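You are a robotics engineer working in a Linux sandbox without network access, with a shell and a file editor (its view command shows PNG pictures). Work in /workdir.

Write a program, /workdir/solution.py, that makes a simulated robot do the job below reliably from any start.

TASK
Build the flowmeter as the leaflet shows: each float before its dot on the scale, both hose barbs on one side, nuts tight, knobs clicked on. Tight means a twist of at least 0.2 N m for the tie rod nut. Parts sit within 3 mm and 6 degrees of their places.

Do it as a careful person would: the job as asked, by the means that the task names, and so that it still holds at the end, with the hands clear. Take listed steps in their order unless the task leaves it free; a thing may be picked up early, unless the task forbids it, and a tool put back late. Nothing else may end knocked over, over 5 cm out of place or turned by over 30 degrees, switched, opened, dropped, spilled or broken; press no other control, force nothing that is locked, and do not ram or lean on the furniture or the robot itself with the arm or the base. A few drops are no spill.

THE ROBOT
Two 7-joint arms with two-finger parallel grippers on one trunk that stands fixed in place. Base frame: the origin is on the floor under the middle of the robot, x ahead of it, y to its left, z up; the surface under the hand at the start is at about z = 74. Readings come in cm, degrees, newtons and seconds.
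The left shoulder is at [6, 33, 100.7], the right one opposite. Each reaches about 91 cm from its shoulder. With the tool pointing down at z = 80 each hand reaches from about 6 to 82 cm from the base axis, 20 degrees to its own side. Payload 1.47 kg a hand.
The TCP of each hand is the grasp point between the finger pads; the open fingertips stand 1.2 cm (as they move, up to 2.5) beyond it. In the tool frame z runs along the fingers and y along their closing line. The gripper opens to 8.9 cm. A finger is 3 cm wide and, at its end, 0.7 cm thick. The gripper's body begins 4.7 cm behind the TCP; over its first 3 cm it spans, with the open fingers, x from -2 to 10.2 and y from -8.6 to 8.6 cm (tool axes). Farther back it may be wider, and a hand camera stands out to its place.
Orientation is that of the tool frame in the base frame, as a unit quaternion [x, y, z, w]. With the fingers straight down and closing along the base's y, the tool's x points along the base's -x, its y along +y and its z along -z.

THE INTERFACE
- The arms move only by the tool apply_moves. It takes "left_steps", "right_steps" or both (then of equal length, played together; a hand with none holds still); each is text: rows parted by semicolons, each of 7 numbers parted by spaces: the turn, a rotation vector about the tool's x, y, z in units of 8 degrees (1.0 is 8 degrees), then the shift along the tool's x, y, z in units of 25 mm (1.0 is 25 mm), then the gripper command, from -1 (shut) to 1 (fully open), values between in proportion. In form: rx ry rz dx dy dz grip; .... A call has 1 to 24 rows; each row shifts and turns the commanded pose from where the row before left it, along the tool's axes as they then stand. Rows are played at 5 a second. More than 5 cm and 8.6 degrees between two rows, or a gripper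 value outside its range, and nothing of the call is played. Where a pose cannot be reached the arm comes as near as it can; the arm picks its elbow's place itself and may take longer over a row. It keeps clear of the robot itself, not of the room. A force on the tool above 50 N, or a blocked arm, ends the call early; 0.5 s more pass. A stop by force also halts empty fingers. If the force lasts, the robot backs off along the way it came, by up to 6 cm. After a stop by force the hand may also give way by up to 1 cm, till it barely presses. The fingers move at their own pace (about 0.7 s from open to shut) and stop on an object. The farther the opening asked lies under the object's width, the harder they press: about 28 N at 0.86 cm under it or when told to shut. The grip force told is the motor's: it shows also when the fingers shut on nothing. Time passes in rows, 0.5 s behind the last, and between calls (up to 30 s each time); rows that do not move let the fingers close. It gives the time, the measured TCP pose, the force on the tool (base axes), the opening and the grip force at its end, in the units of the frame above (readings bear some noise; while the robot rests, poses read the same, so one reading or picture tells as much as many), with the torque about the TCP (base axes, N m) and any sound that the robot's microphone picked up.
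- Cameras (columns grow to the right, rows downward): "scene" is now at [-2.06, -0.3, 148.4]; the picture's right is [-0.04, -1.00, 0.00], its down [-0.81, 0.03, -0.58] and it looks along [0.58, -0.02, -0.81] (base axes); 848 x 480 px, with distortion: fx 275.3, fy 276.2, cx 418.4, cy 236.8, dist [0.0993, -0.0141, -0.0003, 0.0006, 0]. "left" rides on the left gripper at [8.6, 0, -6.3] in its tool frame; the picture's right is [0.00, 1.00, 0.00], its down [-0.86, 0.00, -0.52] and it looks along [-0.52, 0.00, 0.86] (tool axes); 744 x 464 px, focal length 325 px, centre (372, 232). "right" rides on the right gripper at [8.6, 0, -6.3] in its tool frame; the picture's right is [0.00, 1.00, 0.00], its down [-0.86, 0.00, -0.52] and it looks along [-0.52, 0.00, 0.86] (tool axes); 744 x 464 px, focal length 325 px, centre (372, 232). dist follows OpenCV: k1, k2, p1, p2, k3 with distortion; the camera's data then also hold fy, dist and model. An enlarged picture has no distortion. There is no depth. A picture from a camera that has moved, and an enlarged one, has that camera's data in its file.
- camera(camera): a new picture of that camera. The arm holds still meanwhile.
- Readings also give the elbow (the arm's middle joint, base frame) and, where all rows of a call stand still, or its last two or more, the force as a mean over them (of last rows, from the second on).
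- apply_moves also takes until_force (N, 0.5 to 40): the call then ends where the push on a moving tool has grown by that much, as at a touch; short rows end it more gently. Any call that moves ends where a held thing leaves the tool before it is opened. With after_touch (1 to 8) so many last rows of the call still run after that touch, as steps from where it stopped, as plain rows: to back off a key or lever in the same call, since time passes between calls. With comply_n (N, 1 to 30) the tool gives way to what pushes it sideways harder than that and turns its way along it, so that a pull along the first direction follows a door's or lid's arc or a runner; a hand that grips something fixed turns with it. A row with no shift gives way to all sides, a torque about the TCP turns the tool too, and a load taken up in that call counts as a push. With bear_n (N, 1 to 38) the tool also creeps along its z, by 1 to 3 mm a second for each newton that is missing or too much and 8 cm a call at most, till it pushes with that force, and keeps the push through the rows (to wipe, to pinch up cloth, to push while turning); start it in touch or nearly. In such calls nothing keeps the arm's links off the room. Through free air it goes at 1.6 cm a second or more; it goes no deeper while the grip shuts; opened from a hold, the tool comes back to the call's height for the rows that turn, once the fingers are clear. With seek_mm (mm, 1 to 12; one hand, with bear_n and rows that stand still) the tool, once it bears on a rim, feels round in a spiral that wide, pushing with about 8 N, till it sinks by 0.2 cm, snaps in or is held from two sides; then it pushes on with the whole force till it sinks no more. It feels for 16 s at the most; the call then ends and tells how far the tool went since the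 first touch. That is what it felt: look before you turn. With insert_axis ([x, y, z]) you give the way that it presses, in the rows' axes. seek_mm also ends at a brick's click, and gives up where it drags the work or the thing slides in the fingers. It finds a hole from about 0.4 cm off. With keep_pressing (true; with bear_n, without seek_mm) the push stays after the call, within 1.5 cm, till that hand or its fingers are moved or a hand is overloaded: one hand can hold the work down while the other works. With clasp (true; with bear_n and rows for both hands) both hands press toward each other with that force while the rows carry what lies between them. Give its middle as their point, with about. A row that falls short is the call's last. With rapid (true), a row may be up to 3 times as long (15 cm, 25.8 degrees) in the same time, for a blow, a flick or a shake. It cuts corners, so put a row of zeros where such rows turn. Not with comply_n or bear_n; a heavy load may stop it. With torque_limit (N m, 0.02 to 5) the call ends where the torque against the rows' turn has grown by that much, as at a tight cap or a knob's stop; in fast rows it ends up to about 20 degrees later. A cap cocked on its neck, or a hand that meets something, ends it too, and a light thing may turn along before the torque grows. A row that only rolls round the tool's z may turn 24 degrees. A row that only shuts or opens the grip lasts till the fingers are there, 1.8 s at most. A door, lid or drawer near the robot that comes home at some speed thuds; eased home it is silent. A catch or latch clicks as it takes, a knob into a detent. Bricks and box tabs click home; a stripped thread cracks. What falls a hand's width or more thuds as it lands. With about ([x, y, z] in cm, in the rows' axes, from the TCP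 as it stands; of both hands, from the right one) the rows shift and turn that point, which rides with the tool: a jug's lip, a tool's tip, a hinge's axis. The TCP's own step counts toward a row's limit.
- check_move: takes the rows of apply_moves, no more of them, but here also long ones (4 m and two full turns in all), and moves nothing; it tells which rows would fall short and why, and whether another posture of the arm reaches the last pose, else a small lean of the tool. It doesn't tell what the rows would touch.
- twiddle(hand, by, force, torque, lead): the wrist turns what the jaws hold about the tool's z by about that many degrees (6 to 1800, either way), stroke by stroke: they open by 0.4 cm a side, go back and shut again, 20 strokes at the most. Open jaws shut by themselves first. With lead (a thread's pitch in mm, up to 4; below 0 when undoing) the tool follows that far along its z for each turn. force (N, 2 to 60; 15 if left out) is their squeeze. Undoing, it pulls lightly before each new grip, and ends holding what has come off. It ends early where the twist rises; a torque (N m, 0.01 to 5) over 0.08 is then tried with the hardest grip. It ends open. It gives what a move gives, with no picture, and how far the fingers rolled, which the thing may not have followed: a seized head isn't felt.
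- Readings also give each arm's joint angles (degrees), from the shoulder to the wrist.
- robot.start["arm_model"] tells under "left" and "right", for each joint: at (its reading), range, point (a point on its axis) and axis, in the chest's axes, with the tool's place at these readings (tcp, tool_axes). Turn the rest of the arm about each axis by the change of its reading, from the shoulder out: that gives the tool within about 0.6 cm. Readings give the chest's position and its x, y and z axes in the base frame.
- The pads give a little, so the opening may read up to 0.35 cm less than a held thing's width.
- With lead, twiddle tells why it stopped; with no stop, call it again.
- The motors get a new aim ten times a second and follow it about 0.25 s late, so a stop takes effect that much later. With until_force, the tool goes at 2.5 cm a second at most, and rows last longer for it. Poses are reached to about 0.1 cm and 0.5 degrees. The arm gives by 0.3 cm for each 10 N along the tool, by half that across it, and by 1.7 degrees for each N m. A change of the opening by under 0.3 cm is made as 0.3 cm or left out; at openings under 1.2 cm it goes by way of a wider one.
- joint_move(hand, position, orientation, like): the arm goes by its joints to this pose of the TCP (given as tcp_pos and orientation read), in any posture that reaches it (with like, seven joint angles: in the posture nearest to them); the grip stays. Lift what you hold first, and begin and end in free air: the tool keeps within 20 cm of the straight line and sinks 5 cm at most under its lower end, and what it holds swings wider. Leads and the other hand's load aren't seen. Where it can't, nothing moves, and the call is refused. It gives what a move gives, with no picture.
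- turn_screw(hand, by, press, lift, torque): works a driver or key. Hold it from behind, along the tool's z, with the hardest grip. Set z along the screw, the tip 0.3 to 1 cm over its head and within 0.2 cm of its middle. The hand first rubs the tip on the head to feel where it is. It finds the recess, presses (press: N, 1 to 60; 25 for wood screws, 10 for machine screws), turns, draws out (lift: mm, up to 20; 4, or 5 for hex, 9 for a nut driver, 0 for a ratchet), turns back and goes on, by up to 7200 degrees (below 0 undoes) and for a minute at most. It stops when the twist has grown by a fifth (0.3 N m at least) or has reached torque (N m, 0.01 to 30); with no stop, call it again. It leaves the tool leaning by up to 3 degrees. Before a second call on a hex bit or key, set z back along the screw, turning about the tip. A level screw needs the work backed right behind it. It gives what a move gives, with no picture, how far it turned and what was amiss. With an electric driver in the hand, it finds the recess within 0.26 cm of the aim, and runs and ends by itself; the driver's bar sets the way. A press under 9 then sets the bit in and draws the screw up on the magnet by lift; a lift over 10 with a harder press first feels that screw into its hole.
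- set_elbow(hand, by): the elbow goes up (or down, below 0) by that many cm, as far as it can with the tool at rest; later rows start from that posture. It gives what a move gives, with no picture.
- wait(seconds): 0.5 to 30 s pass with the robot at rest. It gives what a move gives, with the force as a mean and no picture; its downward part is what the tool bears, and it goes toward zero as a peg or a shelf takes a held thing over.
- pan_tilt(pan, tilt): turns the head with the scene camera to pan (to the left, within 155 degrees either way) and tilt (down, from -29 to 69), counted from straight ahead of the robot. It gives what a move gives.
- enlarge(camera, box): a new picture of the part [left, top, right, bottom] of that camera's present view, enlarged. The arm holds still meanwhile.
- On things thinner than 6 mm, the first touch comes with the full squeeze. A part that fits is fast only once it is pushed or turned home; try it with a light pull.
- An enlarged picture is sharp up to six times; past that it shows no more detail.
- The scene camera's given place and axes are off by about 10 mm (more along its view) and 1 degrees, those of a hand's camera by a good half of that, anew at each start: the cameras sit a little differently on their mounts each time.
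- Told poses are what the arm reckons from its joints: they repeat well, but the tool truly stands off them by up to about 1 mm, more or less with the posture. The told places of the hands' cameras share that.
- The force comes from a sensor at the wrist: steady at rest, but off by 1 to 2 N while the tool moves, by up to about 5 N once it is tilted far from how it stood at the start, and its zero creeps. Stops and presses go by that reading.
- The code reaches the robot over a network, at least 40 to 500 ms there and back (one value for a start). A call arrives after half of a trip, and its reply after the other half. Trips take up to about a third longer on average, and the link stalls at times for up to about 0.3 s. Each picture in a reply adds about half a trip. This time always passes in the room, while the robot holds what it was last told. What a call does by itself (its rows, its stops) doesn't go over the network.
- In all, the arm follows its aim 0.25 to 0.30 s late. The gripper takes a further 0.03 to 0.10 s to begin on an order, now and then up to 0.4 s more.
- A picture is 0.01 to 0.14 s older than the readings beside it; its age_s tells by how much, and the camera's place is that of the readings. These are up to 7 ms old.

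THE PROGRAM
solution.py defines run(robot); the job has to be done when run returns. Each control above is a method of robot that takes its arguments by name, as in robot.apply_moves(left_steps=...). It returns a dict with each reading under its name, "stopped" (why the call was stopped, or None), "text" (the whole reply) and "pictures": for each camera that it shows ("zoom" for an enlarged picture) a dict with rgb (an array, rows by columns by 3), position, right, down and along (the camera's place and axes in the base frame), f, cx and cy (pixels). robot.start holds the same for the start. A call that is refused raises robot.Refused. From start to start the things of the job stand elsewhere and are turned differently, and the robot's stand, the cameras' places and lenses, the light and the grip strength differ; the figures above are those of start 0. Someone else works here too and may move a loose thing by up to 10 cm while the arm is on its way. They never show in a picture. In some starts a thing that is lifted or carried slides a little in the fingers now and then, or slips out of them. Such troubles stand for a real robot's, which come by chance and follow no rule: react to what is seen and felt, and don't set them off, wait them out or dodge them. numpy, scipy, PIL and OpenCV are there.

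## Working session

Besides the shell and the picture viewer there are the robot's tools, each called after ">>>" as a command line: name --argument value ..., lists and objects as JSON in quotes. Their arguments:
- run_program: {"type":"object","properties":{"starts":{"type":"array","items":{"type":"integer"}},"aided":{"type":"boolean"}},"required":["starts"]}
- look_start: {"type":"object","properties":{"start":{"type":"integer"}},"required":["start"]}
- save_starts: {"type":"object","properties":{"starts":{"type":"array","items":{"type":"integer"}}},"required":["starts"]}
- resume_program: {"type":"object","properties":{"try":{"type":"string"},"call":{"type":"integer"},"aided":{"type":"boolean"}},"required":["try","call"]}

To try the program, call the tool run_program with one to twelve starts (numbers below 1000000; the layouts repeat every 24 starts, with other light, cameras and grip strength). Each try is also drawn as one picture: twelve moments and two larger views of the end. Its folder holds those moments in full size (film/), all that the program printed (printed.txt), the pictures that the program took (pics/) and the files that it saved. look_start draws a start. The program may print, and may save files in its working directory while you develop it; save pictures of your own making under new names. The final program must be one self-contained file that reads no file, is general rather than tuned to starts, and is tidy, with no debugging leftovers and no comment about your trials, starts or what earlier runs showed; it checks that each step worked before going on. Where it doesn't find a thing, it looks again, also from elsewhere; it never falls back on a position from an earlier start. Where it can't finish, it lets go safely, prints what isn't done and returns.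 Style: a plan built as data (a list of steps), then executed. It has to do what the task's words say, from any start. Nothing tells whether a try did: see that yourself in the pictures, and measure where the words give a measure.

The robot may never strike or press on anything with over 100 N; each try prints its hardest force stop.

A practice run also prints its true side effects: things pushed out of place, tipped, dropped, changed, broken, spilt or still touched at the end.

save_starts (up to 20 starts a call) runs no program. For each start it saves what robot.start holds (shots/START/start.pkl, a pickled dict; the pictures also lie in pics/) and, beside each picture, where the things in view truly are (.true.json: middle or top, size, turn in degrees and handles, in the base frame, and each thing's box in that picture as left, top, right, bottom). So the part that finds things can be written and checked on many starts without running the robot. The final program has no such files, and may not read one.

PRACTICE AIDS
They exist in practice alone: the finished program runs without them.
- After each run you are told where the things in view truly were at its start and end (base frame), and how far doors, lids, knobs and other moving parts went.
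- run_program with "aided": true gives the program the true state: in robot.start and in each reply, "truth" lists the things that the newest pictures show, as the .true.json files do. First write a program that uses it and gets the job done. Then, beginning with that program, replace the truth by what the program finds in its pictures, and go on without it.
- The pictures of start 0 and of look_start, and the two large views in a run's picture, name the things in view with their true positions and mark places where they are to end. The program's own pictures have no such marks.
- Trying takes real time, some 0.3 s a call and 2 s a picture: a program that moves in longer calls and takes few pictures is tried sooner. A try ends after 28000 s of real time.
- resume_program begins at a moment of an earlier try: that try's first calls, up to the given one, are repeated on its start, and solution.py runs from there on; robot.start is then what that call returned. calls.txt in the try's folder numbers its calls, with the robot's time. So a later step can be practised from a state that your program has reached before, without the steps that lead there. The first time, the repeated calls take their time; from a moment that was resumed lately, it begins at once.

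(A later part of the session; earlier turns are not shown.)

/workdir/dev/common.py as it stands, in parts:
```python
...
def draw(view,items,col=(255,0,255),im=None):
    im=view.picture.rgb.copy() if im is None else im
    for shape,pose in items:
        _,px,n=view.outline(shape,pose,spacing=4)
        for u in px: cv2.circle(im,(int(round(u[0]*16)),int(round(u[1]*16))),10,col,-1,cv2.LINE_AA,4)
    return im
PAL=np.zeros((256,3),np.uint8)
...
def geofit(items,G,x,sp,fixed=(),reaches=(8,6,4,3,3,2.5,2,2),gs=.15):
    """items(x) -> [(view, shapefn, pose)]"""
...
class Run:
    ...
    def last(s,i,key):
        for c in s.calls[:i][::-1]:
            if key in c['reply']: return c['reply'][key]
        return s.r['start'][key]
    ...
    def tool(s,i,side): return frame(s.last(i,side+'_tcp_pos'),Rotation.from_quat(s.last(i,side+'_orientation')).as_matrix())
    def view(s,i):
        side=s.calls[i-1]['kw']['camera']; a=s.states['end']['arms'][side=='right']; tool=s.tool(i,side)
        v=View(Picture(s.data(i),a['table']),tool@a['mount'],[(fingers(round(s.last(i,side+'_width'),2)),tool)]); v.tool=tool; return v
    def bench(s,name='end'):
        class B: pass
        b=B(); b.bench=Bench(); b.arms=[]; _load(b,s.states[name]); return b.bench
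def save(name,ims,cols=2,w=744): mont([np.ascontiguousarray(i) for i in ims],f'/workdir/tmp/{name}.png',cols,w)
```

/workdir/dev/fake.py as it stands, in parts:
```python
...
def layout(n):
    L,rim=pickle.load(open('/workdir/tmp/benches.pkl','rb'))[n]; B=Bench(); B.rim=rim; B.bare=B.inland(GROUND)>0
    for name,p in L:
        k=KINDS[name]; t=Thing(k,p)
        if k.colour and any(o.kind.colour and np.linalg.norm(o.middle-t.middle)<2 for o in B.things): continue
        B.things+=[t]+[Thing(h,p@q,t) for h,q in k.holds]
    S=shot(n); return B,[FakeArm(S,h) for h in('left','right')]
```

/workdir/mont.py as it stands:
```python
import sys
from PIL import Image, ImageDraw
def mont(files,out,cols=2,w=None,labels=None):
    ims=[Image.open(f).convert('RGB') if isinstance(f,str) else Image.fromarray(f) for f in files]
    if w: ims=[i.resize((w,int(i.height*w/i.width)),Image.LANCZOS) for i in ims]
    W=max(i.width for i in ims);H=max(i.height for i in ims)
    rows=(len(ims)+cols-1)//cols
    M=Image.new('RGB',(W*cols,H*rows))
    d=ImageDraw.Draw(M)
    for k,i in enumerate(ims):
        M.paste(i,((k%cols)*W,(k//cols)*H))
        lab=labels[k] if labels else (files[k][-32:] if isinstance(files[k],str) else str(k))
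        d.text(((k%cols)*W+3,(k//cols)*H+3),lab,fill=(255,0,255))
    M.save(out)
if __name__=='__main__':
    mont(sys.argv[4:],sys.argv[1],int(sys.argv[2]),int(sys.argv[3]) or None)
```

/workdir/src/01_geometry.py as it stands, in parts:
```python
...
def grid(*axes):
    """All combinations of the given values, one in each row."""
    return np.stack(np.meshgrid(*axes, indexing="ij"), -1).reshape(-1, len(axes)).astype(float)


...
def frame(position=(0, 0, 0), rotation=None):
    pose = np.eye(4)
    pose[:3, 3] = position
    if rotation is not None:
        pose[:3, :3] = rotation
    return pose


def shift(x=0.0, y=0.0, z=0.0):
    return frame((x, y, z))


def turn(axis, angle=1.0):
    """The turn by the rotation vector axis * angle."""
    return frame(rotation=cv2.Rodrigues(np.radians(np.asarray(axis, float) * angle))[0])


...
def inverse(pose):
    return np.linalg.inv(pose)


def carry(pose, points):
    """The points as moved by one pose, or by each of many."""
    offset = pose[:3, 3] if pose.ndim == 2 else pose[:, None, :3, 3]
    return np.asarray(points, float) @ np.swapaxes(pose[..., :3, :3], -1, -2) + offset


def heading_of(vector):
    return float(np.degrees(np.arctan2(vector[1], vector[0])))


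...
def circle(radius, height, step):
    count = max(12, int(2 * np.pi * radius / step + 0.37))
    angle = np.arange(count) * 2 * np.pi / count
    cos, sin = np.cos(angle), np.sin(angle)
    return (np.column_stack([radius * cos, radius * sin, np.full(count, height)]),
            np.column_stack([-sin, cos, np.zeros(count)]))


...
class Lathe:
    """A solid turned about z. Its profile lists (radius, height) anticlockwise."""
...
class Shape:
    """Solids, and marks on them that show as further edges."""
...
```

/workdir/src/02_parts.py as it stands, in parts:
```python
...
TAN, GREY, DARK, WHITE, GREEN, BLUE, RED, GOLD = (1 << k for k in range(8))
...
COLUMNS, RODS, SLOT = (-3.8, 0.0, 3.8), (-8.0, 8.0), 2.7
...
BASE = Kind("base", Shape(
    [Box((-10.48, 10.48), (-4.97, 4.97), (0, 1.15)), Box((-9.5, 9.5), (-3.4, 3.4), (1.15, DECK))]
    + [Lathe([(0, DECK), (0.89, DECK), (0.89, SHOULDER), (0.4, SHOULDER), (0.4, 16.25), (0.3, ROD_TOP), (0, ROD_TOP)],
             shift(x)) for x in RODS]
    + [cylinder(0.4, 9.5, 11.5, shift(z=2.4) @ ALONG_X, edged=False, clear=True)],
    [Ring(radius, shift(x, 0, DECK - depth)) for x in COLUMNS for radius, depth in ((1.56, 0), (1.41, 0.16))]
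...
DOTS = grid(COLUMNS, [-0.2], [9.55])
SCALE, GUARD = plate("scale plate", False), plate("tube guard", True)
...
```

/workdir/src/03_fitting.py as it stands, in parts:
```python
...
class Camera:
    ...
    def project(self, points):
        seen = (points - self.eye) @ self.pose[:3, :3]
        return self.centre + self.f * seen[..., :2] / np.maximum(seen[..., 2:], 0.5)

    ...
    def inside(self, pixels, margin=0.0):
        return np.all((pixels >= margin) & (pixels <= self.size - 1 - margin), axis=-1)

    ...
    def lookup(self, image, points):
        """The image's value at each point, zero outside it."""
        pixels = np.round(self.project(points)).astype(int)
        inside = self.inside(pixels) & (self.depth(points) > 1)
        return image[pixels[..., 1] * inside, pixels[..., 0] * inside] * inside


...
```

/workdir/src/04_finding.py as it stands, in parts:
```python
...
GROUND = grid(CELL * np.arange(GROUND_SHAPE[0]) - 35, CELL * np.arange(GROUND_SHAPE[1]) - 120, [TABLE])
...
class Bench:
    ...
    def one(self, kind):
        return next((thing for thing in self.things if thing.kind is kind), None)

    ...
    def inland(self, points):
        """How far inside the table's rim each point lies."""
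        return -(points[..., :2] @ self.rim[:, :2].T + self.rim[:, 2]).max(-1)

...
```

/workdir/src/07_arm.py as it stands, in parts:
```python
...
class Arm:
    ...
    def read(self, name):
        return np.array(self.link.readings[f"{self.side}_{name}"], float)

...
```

View /workdir/tmp/m.png

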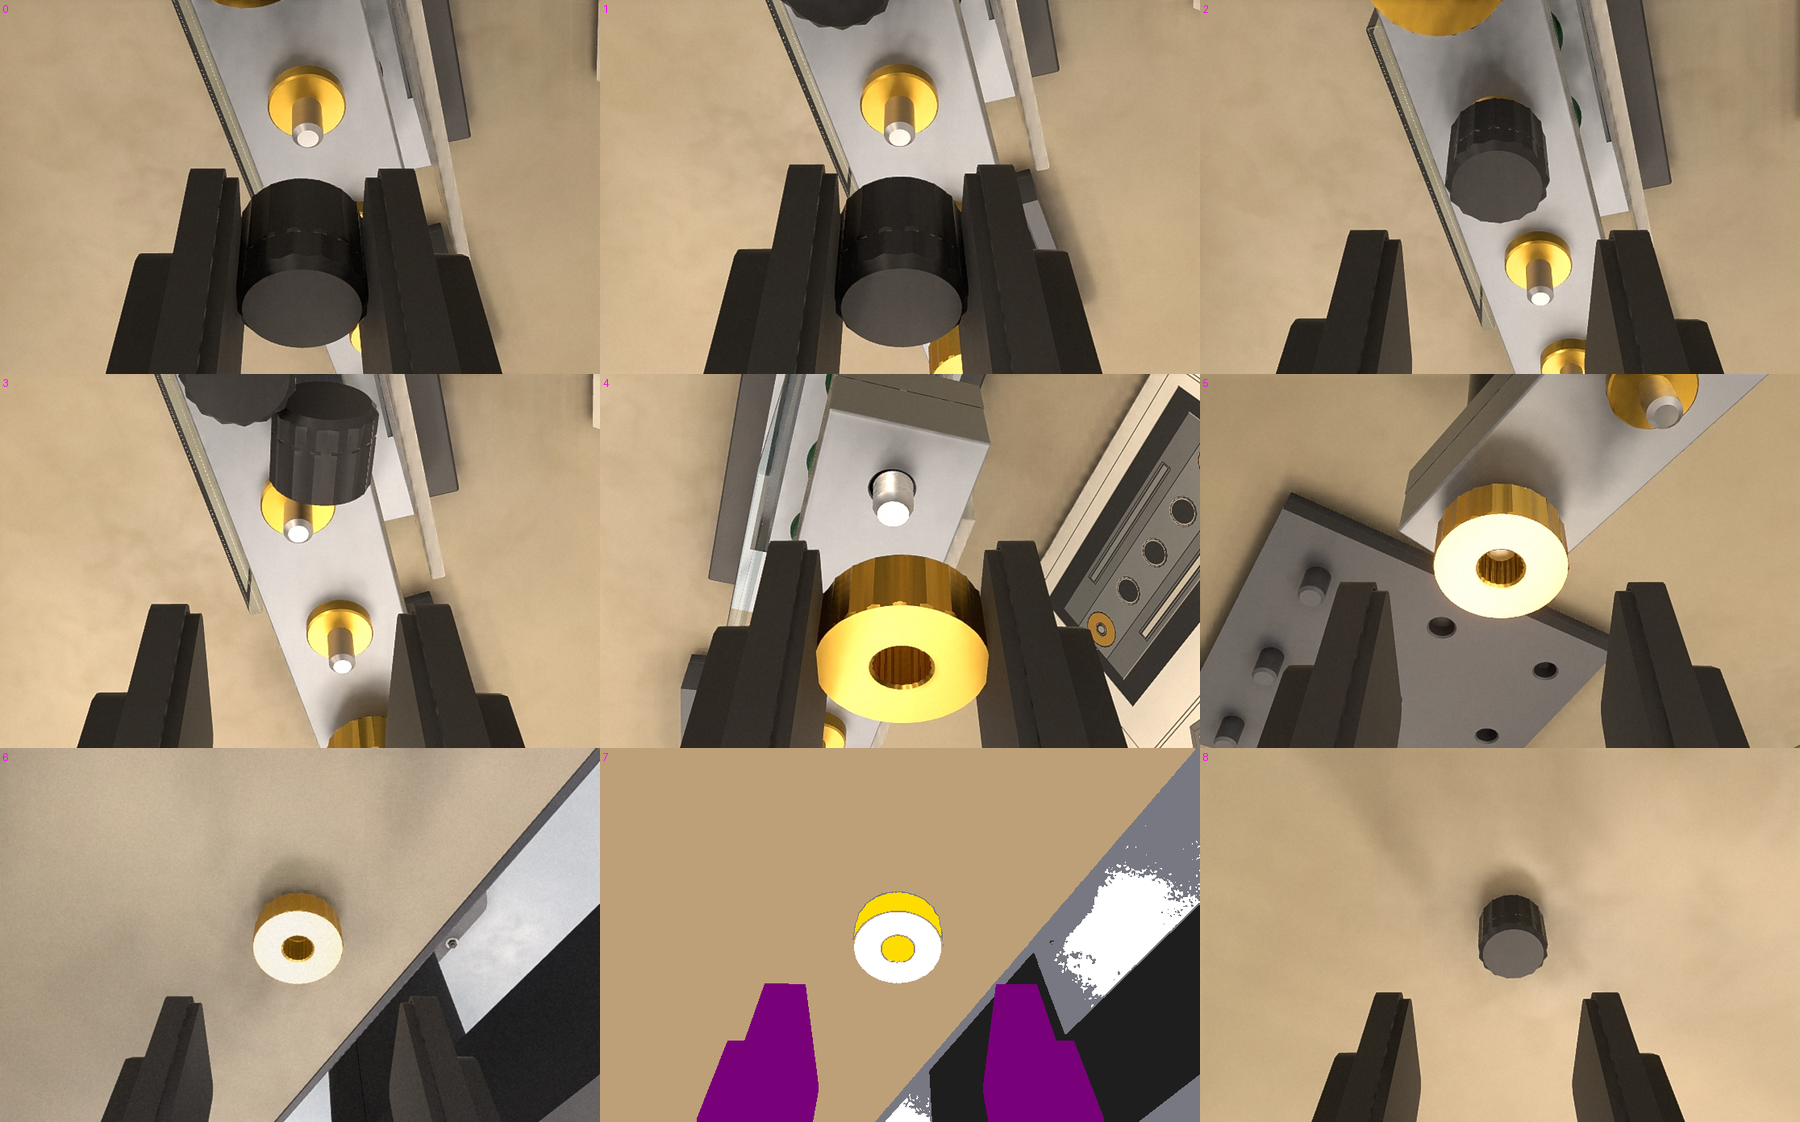

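```bash
cd /workdir/dev; cat > a2.py <<'EOF'
from common import *
import re
def cases(name):
    out=[]
    for pre in ('013_start3','013_start1','013_start6','013_start5'):
        r=Run(pre); ex=None
        for l in open(r.dir+'/printed.txt'):
            m=re.match(r'\s+\[(\d+) \d+s\] (examine|grip|hold) (.*?) (sup|\d)',l)
            if not m or name not in m[3]: continue
            i=int(m[1]); side=None
            if m[2]=='examine': ex=(i,np.array(re.search(r'\[([^\]]*)\] rot',l)[1].split(),float)); rot=l.split('rot')[1]
            if m[2]=='grip': g=i
            if m[2]=='hold':
                side=r.calls[i-1]['kw']['camera']; v=r.view(i); v0=r.view(ex[0])
                p=v.tool@inverse(r.tool(g,side))@frame([*ex[1][:2],74])
                ty=p[:3,:3].T@v.tool[:3,1]; p=p@turn(Z,heading_of(ty)-90)
                out.append((v0,frame([*ex[1][:2],74]),v,p,r.last(i,side+'_width')))
    return out
name=sys.argv[1]; C=cases(name); print(len(C))
if name=='knob':
    G=dict(r=1.,h1=1.6,r2=.88,h2=1.75); sf=lambda g:Shape([Lathe([(0,0),(g['r'],0),(g['r'],g['h1']),(g['r2'],g['h2']),(0,g['h2'])])])
if name=='nut':
    G=dict(r=1.3,h0=.36,h1=1.4,r2=.49); sf=lambda g:Shape([Lathe([(0.46, 0), (0.85, 0), (0.85, g['h0']), (g['r'], g['h0']), (g['r'], g['h1']), (g['r2'], g['h1']), (0.46, 1.32)])])
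if name=='float':
    C=[c for c in C if c[4]<1.5]
    G=dict(r0=.36,r=.6,h0=.42,h1=2.1,r2=.5,h2=2.2); sf=lambda g:Shape([Lathe([(0,0),(g['r0'],0),(g['r'],g['h0']),(g['r'],g['h1']),(g['r2'],g['h2']),(0,g['h2'])])])
if name=='cup':
    G=dict(r=1.385,h=2.3,r1=1.18,r2=1.035,h2=2.16); sf=lambda g:Shape([Lathe([(0.4, 0), (g['r'], 0), (g['r'],g['h']), (g['r1'],g['h']), (g['r2'], g['h2']), (g['r2'], 0.4), (0.4, 0.4)])])
n=9
def items(x):
    o=[]
    for k,(v0,p0,v,p,w) in enumerate(C):
        y=x[n*k:n*k+n]; sq=np.diag([1+y[8],w/2.77+y[7],1,1]) if name=='cup' else np.eye(4)
        o+=[(v0,sf,p0@shift(*y[:3])),(v,sf,p@shift(y[3],y[4],y[5])@turn(Y,y[6])@sq)]
    return o
sp=np.tile([.3,.3,.003,.3,.1,.003,.5,.1,.1],len(C))
G,x=geofit(items,G,np.zeros(len(sp)),sp,reaches=(10,8,6,4,3,3,2.5,2),gs=.1)
print(x.reshape(-1,n).round(2)); print([c[4] for c in C])
its=items(x)[:6]; save('m',[draw(v,[(s(G),p)])[60:464,170:574] for v,s,p in its],3,500)
EOF
for k in knob nut float cup; do python a2.py $k; cp ../tmp/m.png ../tmp/m_$k.png; done
```

```text
3
{'r': 0.973, 'h1': 1.53, 'r2': 0.853, 'h2': 1.691} med 0.31739991158246994
[[ 0.02  0.    0.    0.05 -0.01 -0.    0.2   0.    0.  ]
 [ 0.01  0.01 -0.    0.01  0.04 -0.    0.09  0.    0.  ]
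 [ 0.01  0.02  0.    0.01  0.04  0.    0.16  0.    0.  ]]
[1.96, 1.96, 2.0]
3
{'r': 1.27, 'h0': 0.391, 'h1': 1.392, 'r2': 0.476} med 0.3809505105018616
[[ 0.02  0.08  0.   -0.04 -0.01 -0.    0.1   0.    0.  ]
 [ 0.04  0.02 -0.   -0.04  0.02 -0.    0.29  0.    0.  ]
 [ 0.01  0.03  0.   -0.04  0.    0.    0.25  0.    0.  ]]
[2.53, 2.6, 2.55]
12
{'r0': 0.379, 'r': 0.546, 'h0': 0.316, 'h1': 2.059, 'r2': 0.501, 'h2': 2.217} med 0.4079989977180958
[[ 0.   -0.01 -0.   -0.09  0.04  0.    0.05  0.    0.  ]
 [ 0.01  0.02 -0.    0.    0.03  0.    0.33  0.    0.  ]
 [ 0.    0.01  0.    0.04  0.09  0.    0.27  0.    0.  ]
 [ 0.01 -0.01 -0.    0.01  0.01 -0.   -0.14  0.    0.  ]
 [ 0.04  0.02  0.   -0.04  0.07 -0.   -0.24  0.    0.  ]
 [-0.    0.01  0.   -0.05  0.06 -0.    0.01  0.    0.  ]]
[1.15, 1.2, 1.2, 1.15, 1.18, 1.15]
12
{'r': 1.376, 'h': 2.302, 'r1': 1.171, 'r2': 1.029, 'h2': 2.161} med 0.28150083124637604
[[-0.01  0.07 -0.   -0.03 -0.04  0.    0.42  0.03  0.01]
 [ 0.05  0.   -0.   -0.02 -0.01  0.    0.27  0.03  0.01]
 [ 0.01 -0.06 -0.    0.04 -0.01  0.    0.15  0.02  0.01]
 [ 0.07 -0.06 -0.   -0.1   0.07 -0.   -0.06  0.01  0.01]
 [ 0.05  0.07 -0.   -0.05 -0.04 -0.   -0.39 -0.   -0.01]
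 [-0.04  0.06  0.    0.13  0.01  0.    0.04  0.02  0.03]
 [ 0.02 -0.    0.   -0.12 -0.03 -0.   -0.1   0.02  0.  ]
 [-0.01  0.01  0.   -0.1   0.01 -0.    0.09  0.01 -0.  ]
 [ 0.05  0.    0.   -0.11  0.02 -0.   -0.2   0.02  0.02]
 [ 0.04  0.02  0.    0.02  0.01  0.    0.12  0.03  0.03]
 [-0.01 -0.04 -0.   -0.01  0.02  0.    0.25  0.01  0.01]
 [ 0.02 -0.02  0.    0.03  0.02 -0.   -0.22  0.01 -0.  ]]
[1.84, 1.84, 1.89, 1.89, 1.89, 1.89, 1.85, 1.85, 1.85, 1.85, 1.88, 1.88]
```

```bash
cd /workdir; python - <<'EOF'
from PIL import Image
ims=[Image.open(f'tmp/m_{k}.png').crop(b) for k,b in (('knob',(0,0,1000,500)),('nut',(0,0,1000,500)),('float',(0,0,1000,500)),('cup',(0,0,1000,500)))]
M=Image.new('RGB',(2000,1000))
for k,i in enumerate(ims): M.paste(i,(k%2*1000,k//2*500))
M.save('tmp/m.png')
EOF
```

```text
(no output)
```

View /workdir/tmp/m.png

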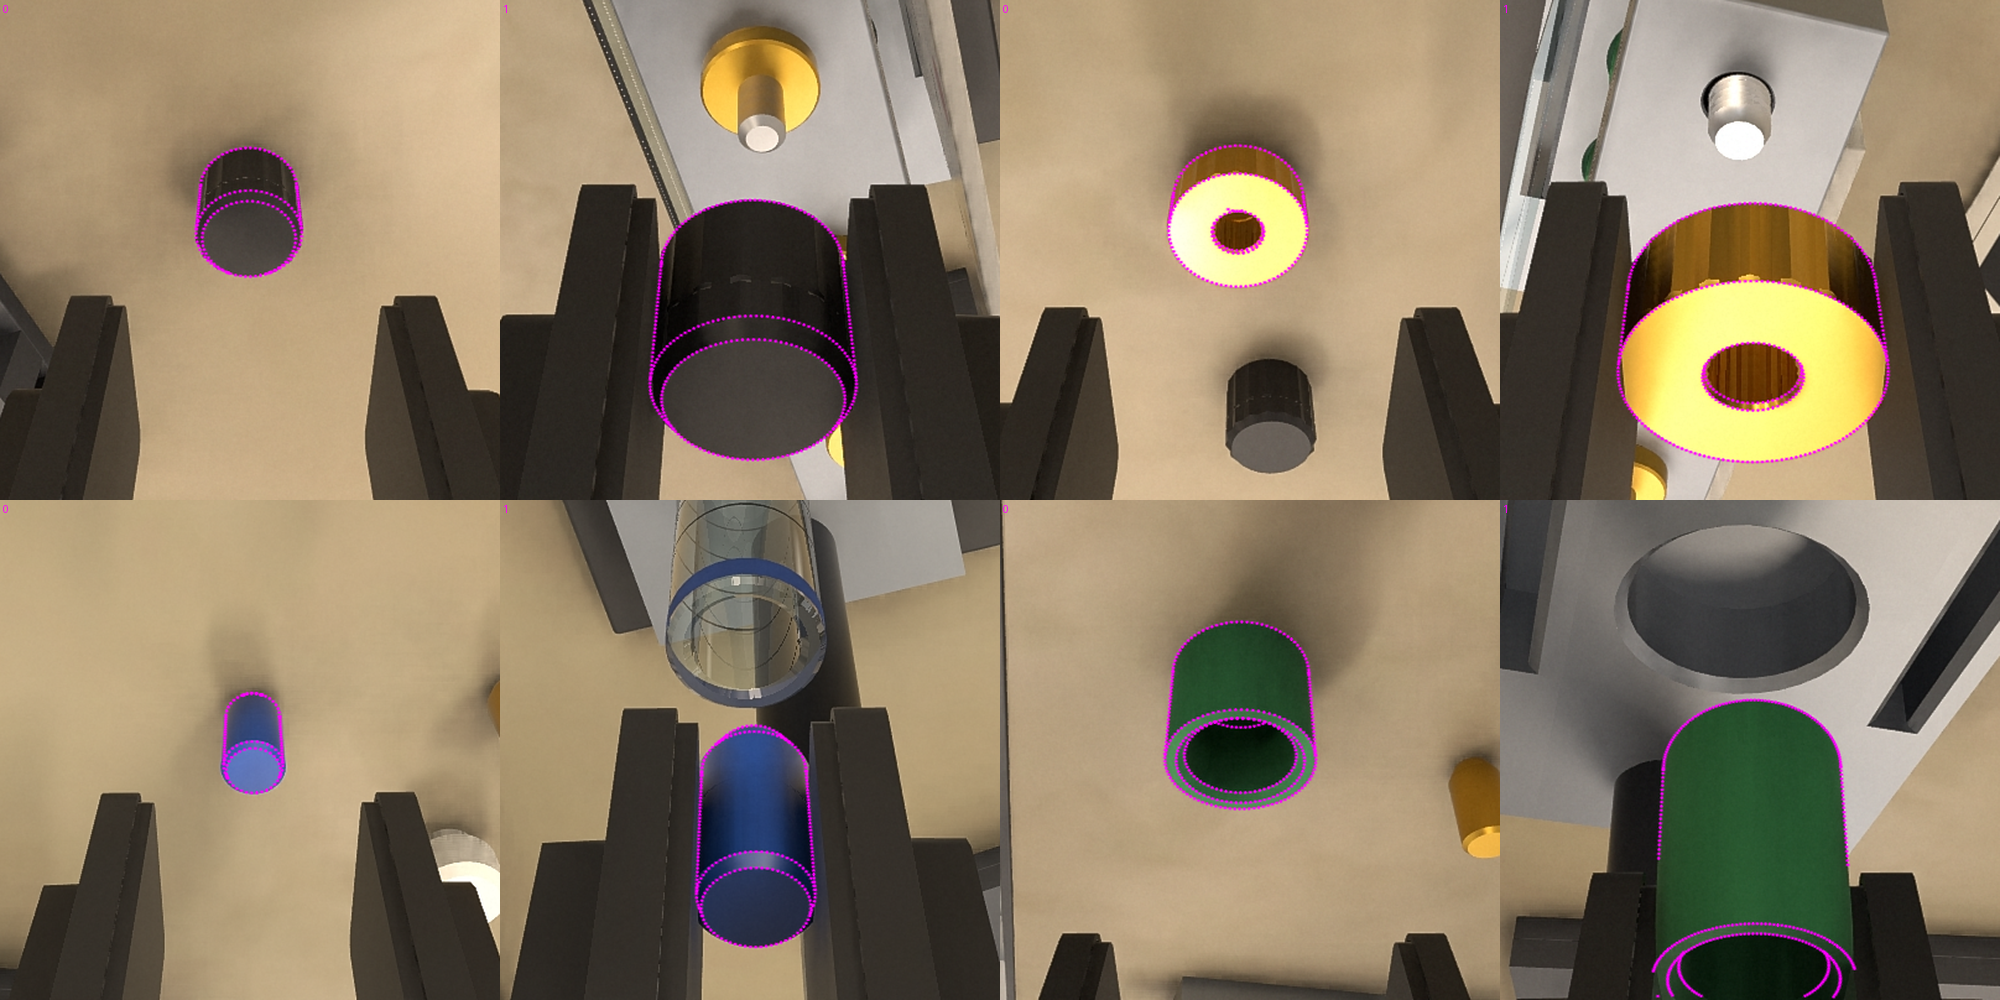

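```bash
cd /workdir/dev; sed -i "s/    C=\[c for c in C if c\[4\]<1.5\]/    C=[c for c in C if c[4]<1.5]/; s/if not m or name not in m\[3\]: continue/if not m or not m[3].endswith(name): continue/" a2.py; cat >> a2.py <<'EOF'
EOF
python - <<'EOF'
s=open('a2.py').read()
s=s.replace("n=9\n","if name=='stop':\n    G=dict(r0=.52,r1=.66,h0=.12,h1=.7,r=1.,h2=1.6,r2=.8,h3=1.8); sf=lambda g:Shape([Lathe([(0,0),(g['r0'],0),(g['r1'],g['h0']),(g['r1'],g['h1']),(g['r'],g['h1']),(g['r'],g['h2']),(g['r2'],g['h3']),(0,g['h3'])])])\nn=9\n").replace("reaches=(10,8,6,4,3,3,2.5,2)","reaches=(6,4,3,3,2.5,2)")
open('a2.py','w').write(s)
EOF
python a2.py float; python a2.py stop; cat fake.py mkbench.py t3.py; python -c "import matplotlib; print(matplotlib.__version__)"
```

```text
6
{'r0': 0.379, 'r': 0.575, 'h0': 0.369, 'h1': 2.085, 'r2': 0.501, 'h2': 2.216} med 0.47322215512394905
[[-0.   -0.01 -0.   -0.09  0.04  0.    0.05  0.    0.  ]
 [ 0.01  0.02  0.    0.01  0.03  0.    0.34  0.    0.  ]
 [ 0.    0.01  0.    0.04  0.09  0.    0.28  0.    0.  ]
 [ 0.01 -0.01  0.    0.01  0.01 -0.   -0.11  0.    0.  ]
 [ 0.02 -0.    0.   -0.04  0.07 -0.   -0.26  0.    0.  ]
 [-0.    0.01  0.   -0.05  0.06 -0.    0.03  0.    0.  ]]
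[1.15, 1.2, 1.2, 1.15, 1.18, 1.15]
6
{'r0': 0.52, 'r1': 0.687, 'h0': 0.111, 'h1': 0.677, 'r': 1.007, 'h2': 1.583, 'r2': 0.805, 'h3': 1.787} med 0.25401677936315536
[[-0.   -0.04  0.    0.12  0.01  0.    0.1   0.    0.  ]
 [-0.01 -0.03 -0.    0.09  0.03  0.    0.1   0.    0.  ]
 [ 0.   -0.04  0.    0.1  -0.01  0.    0.1   0.    0.  ]
 [-0.03  0.02  0.    0.02  0.01 -0.   -0.07  0.    0.  ]
 [-0.03  0.    0.    0.03  0.01 -0.    0.01  0.    0.  ]
 [-0.02  0.03 -0.    0.03  0.01 -0.    0.06  0.    0.  ]]
[1.96, 1.96, 2.0, 1.96, 2.0, 2.0]
exec(open('/workdir/dev/common.py').read())
KINDS={k.name:k for k in SMALL+LARGE}
class FakeArm:
    def __init__(s,S,h):
        s.side=h; s.chain=Chain(S['arm_model'][h],frame(S['chest position'],np.array(S['chest axes']).T)); s.posture=np.array([0,10,0,100,0,80,0.]); s.aim=s.chain.forward(s.posture[None])[0][0]; s.parked=True; s.load=None
def layout(n):
    L,rim=pickle.load(open('/workdir/tmp/benches.pkl','rb'))[n]; B=Bench(); B.rim=rim; B.bare=B.inland(GROUND)>0
    for name,p in L:
        k=KINDS[name]; t=Thing(k,p)
        if k.colour and any(o.kind.colour and np.linalg.norm(o.middle-t.middle)<2 for o in B.things): continue
        B.things+=[t]+[Thing(h,p@q,t) for h,q in k.holds]
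    S=shot(n); return B,[FakeArm(S,h) for h in('left','right')]
exec(open('/workdir/dev/common.py').read())
cal=pickle.load(open('tmp/cal0.pkl','rb'))
out={}
for n in range(24):
    S=shot(n)
    vs=[View(Picture(S['pictures'][h]),toolpose(S,h)@cal[n,h],[(fingers(8.87),toolpose(S,h))]) for h in('left','right')]
    B=Bench(); B.update(vs); T=truth(n); L=[]
    for th in B.things:
        if th.kind in(LEAFLET,NUT,KNOB) or th.kind is STOP and sum(x['name']=='float stop' for x in T)<3: L.append((th.kind.name,th.pose))
    tubes=np.array([x['centre'] for x in T if x['name']=='flow tube']); 
    r=B.one(RACK).pose; r=frame(np.r_[(tubes.mean(0)-6.5*r[:3,1])[:2],74],r[:3,:3]); L.append(('rack',r))
    g={x['name']:x for x in T}
    c=(np.array(g['scale plate']['centre'])+g['tube guard']['centre'])/2; L.append(('stand',flat(c[0],c[1],74,g['scale plate']['yaw'])))
    x=g['flowmeter base']; L.append(('base',flat(*x['centre'][:2],74,x['yaw'])@shift(-.5)))
    x=g['valve block']; L.append(('valve block',flat(*x['centre'][:2],74,x['yaw'])@shift(-1)))
    for x in T:
        k=[k for k in SMALL if k.name==x['name']]
        if k and k[0] not in (NUT,KNOB): L.append((x['name'],resting(k[0],90*round(x['tilt']/90),*x['centre'][:2],x['yaw'])))
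    out[n]=(L,B.rim)
pickle.dump(out,open('tmp/benches.pkl','wb'))
exec(open('/workdir/dev/fake.py').read())
def seats():
    return ([Seat(CUP,(x,0,FLOOR),DECK,DECK,drop=.35,firm=False) for x in COLUMNS]+[Seat(TUBE,(x,0,2.6),4.5,4.5,into=CUP) for x in COLUMNS]
     +[Seat(k,(x,0,5.2),13.1,13.1,1.15,TUBE,7.3,50) for k,x in zip(FLOATS.values(),COLUMNS)]+[Seat(STOP,(x,0,12.4),13.1,13.1,1.15,TUBE) for x in COLUMNS]
     +[Seat(GUARD,(0,-SLOT,FLOOR),DECK,DECK),Seat(SCALE,(0,SLOT,FLOOR),DECK,DECK),Seat(BLOCK,(0,0,SHOULDER),ROD_TOP,13.3)]
     +[Seat(NUT,(x,0,15.7),ROD_TOP,16.5,drop=.7,lean=1) for x in RODS]+[Seat(KNOB,(x,0,16.2),17.1,16.5,into=BLOCK,drop=.3,lean=25) for x in COLUMNS])
for n in map(int,sys.argv[1:]):
    B,arms=layout(n); base=B.one(BASE); out=[]; t0=time.time()
    for s in seats():
        g=seat_goal(s,base.pose); c=B.loose(s.kind)
        if not c: out.append(s.kind.name[:4]+':missing'); B.things.append(Thing(s.kind,base.pose@shift(*s.place),base,s)); continue
        ps=[p for p in(plan_transfer(B,arms,t,g) for t in c) if p]; tag=''
        if ps: p=min(ps,key=lambda p:p.cost); th=p.thing
        else:
            th=c[0]; p=None
            for k in range(3 if s.kind.colour else 0):
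                d=plan_detour(B,arms,th,g)
                if not d: break
                tag+='[%s %.0f/%.0f %.1f]'%(d.arm.side[0],lean_of(d.pick),lean_of(d.place),d.cost); th.pose=d.place@d.hold; p=plan_transfer(B,arms,th,g)
                if p: break
        if p:
            a=p.arm; a.aim=shift(z=s.kind.rise)@p.pick; a.posture=a.chain.solve(a.aim)[0][0]; a.load=Thing(s.kind,p.hold)
            try: r=plan_route(Space(B,arms,[th]),a,shift(z=g.hover)@p.place,s.kind.width); rt='h%.0f'%r[0][0][2,3]
            except Setback: rt='NOROUTE'
            a.load=None
        out.append(s.kind.name.split()[-1][:4]+':'+tag+('%s %.0f/%.0f %.1f %s'%(p.arm.side[0],lean_of(p.pick),lean_of(p.place),p.cost,rt) if p else 'FAIL'))
        th.pose=base.pose@shift(*s.place); th.on=base; th.seat=s
    print(n,base.pose[:2,3].round(),round(heading_of(base.pose[:3,0])),'%.0fs'%(time.time()-t0),' | '.join(out),flush=True)Traceback (most recent call last):
  File "<string>", line 1, in <module>
    import matplotlib; print(matplotlib.__version__)
    ^^^^^^^^^^^^^^^^^
ModuleNotFoundError: No module named 'matplotlib'
```

```bash
cd /workdir/dev; cat >> fake.py <<'EOF'
def plot(B,arms,extra=(),title=''):
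    s=4; im=np.full((100*s,150*s,3),255,np.uint8); P=lambda p:np.round(np.stack([(75-p[...,1])*s,(90-p[...,0])*s],-1)).astype(np.int32)
    for u in P(GROUND[B.inland(GROUND)>0]): cv2.circle(im,tuple(map(int,u)),2,(235,225,200),-1)
    for a in arms:
        for r in(62,66): cv2.circle(im,tuple(map(int,P(a.chain.shoulder))),r*s,(200,200,255),1)
        cv2.circle(im,tuple(map(int,P(a.chain.shoulder))),10*s,(100,100,100),1)
    for t in B.things:
        col=tuple(map(int,PAL[t.kind.colour])) if t.kind.colour not in(0,WHITE) else (120,120,120)
        for h in t.kind.shape.hulls: cv2.polylines(im,[cv2.convexHull(P(carry(t.pose,h)))],True,col,1,cv2.LINE_AA)
    for sh,p,col in extra:
        for h in sh.hulls: cv2.polylines(im,[cv2.convexHull(P(carry(p,h)))],True,col,1,cv2.LINE_AA)
    cv2.putText(im,title,(5,40),0,.7,(0,0,0),1); return im
EOF
cat > a3.py <<'EOF'
exec(open('/workdir/dev/fake.py').read())
ims=[]
for n in range(24):
    B,arms=layout(n); b=B.one(BASE); rods=carry(b.pose,grid(RODS,[0],[0])); d=[min(np.linalg.norm((r-a.chain.shoulder)[:2]) for a in arms) for r in rods]
    print(n,np.round(d),end='; ')
    if max(d)>63: ims.append(plot(B,arms,title='%d %s'%(n,np.round(d))))
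save('m',ims,3,600)
EOF
python a3.py
```

```text
0 [53. 54.]; 1 [55. 52.]; 2 [56. 71.]; 3 [53. 55.]; 4 [68. 66.]; 5 [45. 50.]; 6 [51. 52.]; 7 [78. 65.]; 8 [62. 61.]; 9 [59. 65.]; 10 [59. 52.]; 11 [62. 58.]; 12 [66. 61.]; 13 [68. 52.]; 14 [62. 76.]; 15 [47. 39.]; 16 [49. 42.]; 17 [52. 44.]; 18 [58. 65.]; 19 [51. 48.]; 20 [55. 48.]; 21 [79. 78.]; 22 [63. 73.]; 23 [42. 57.]; 
```

View /workdir/tmp/m.png

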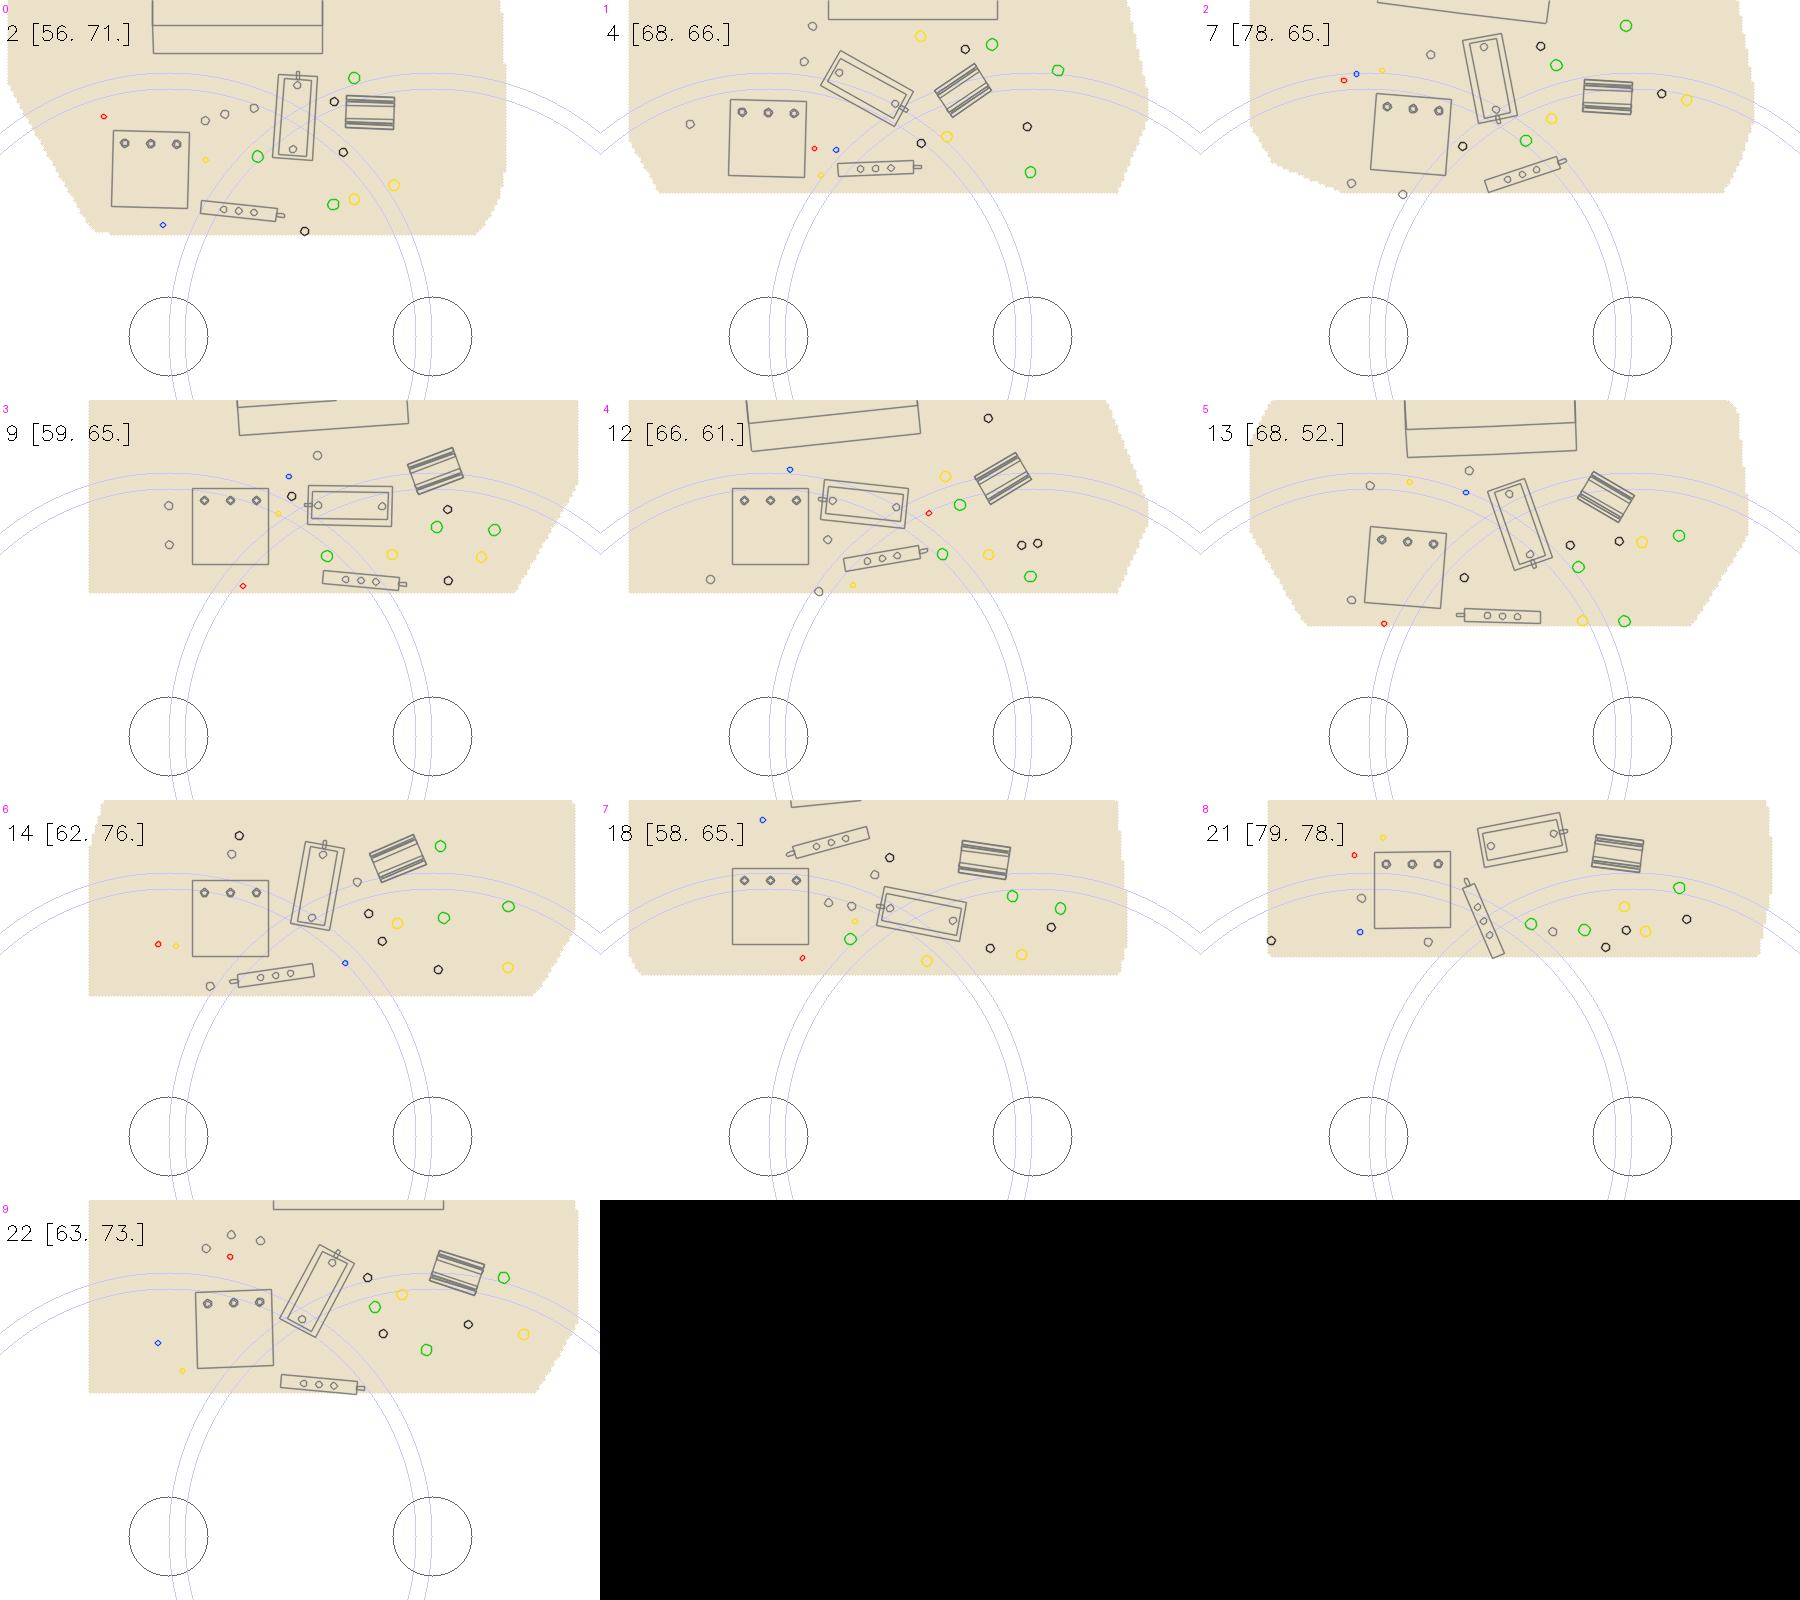

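```bash
cd /workdir/dev; cat > a1.py <<'EOF'
from common import *
r=Run('013_start3'); r1=Run('013_start1')
ims=[r.view(i).picture.rgb for i in (256,277,294)]
b=r.bench('seal cup 1'); sc=b.one(SCALE); 
for rr in (r,r1):
  b=rr.bench('seal cup 1'); sc=b.one(SCALE)
  for i in [i for i in rr.files if rr.calls[i-1]['control']=='camera']:
    v=rr.view(i); p=v.project(carry(sc.pose,DOTS)); 
    if v.inside(p,30).all() and carry(inverse(sc.pose),v.eye)[1]<-5 and i<270 and len(ims)<(6 if rr is r else 9):
        u=p[1].astype(int); c=v.picture.rgb[max(0,u[1]-40):u[1]+60,max(0,u[0]-80):u[0]+80]; c=cv2.resize(c,None,fx=4,fy=4,interpolation=cv2.INTER_CUBIC)
        for q in p: cv2.circle(c,tuple(((q-np.maximum(u-(80,40),0)+.5)*4).astype(int)),3,(255,0,255),-1)
        ims.append(c); print(i,v.lookup(v.picture.colours,carry(sc.pose,DOTS)))
save('m',ims,3,560)
EOF
python a1.py
```

```text
4 [ 32  64 128]
14 [ 32  64 128]
104 [32  2  2]
4 [ 32  64 128]
```

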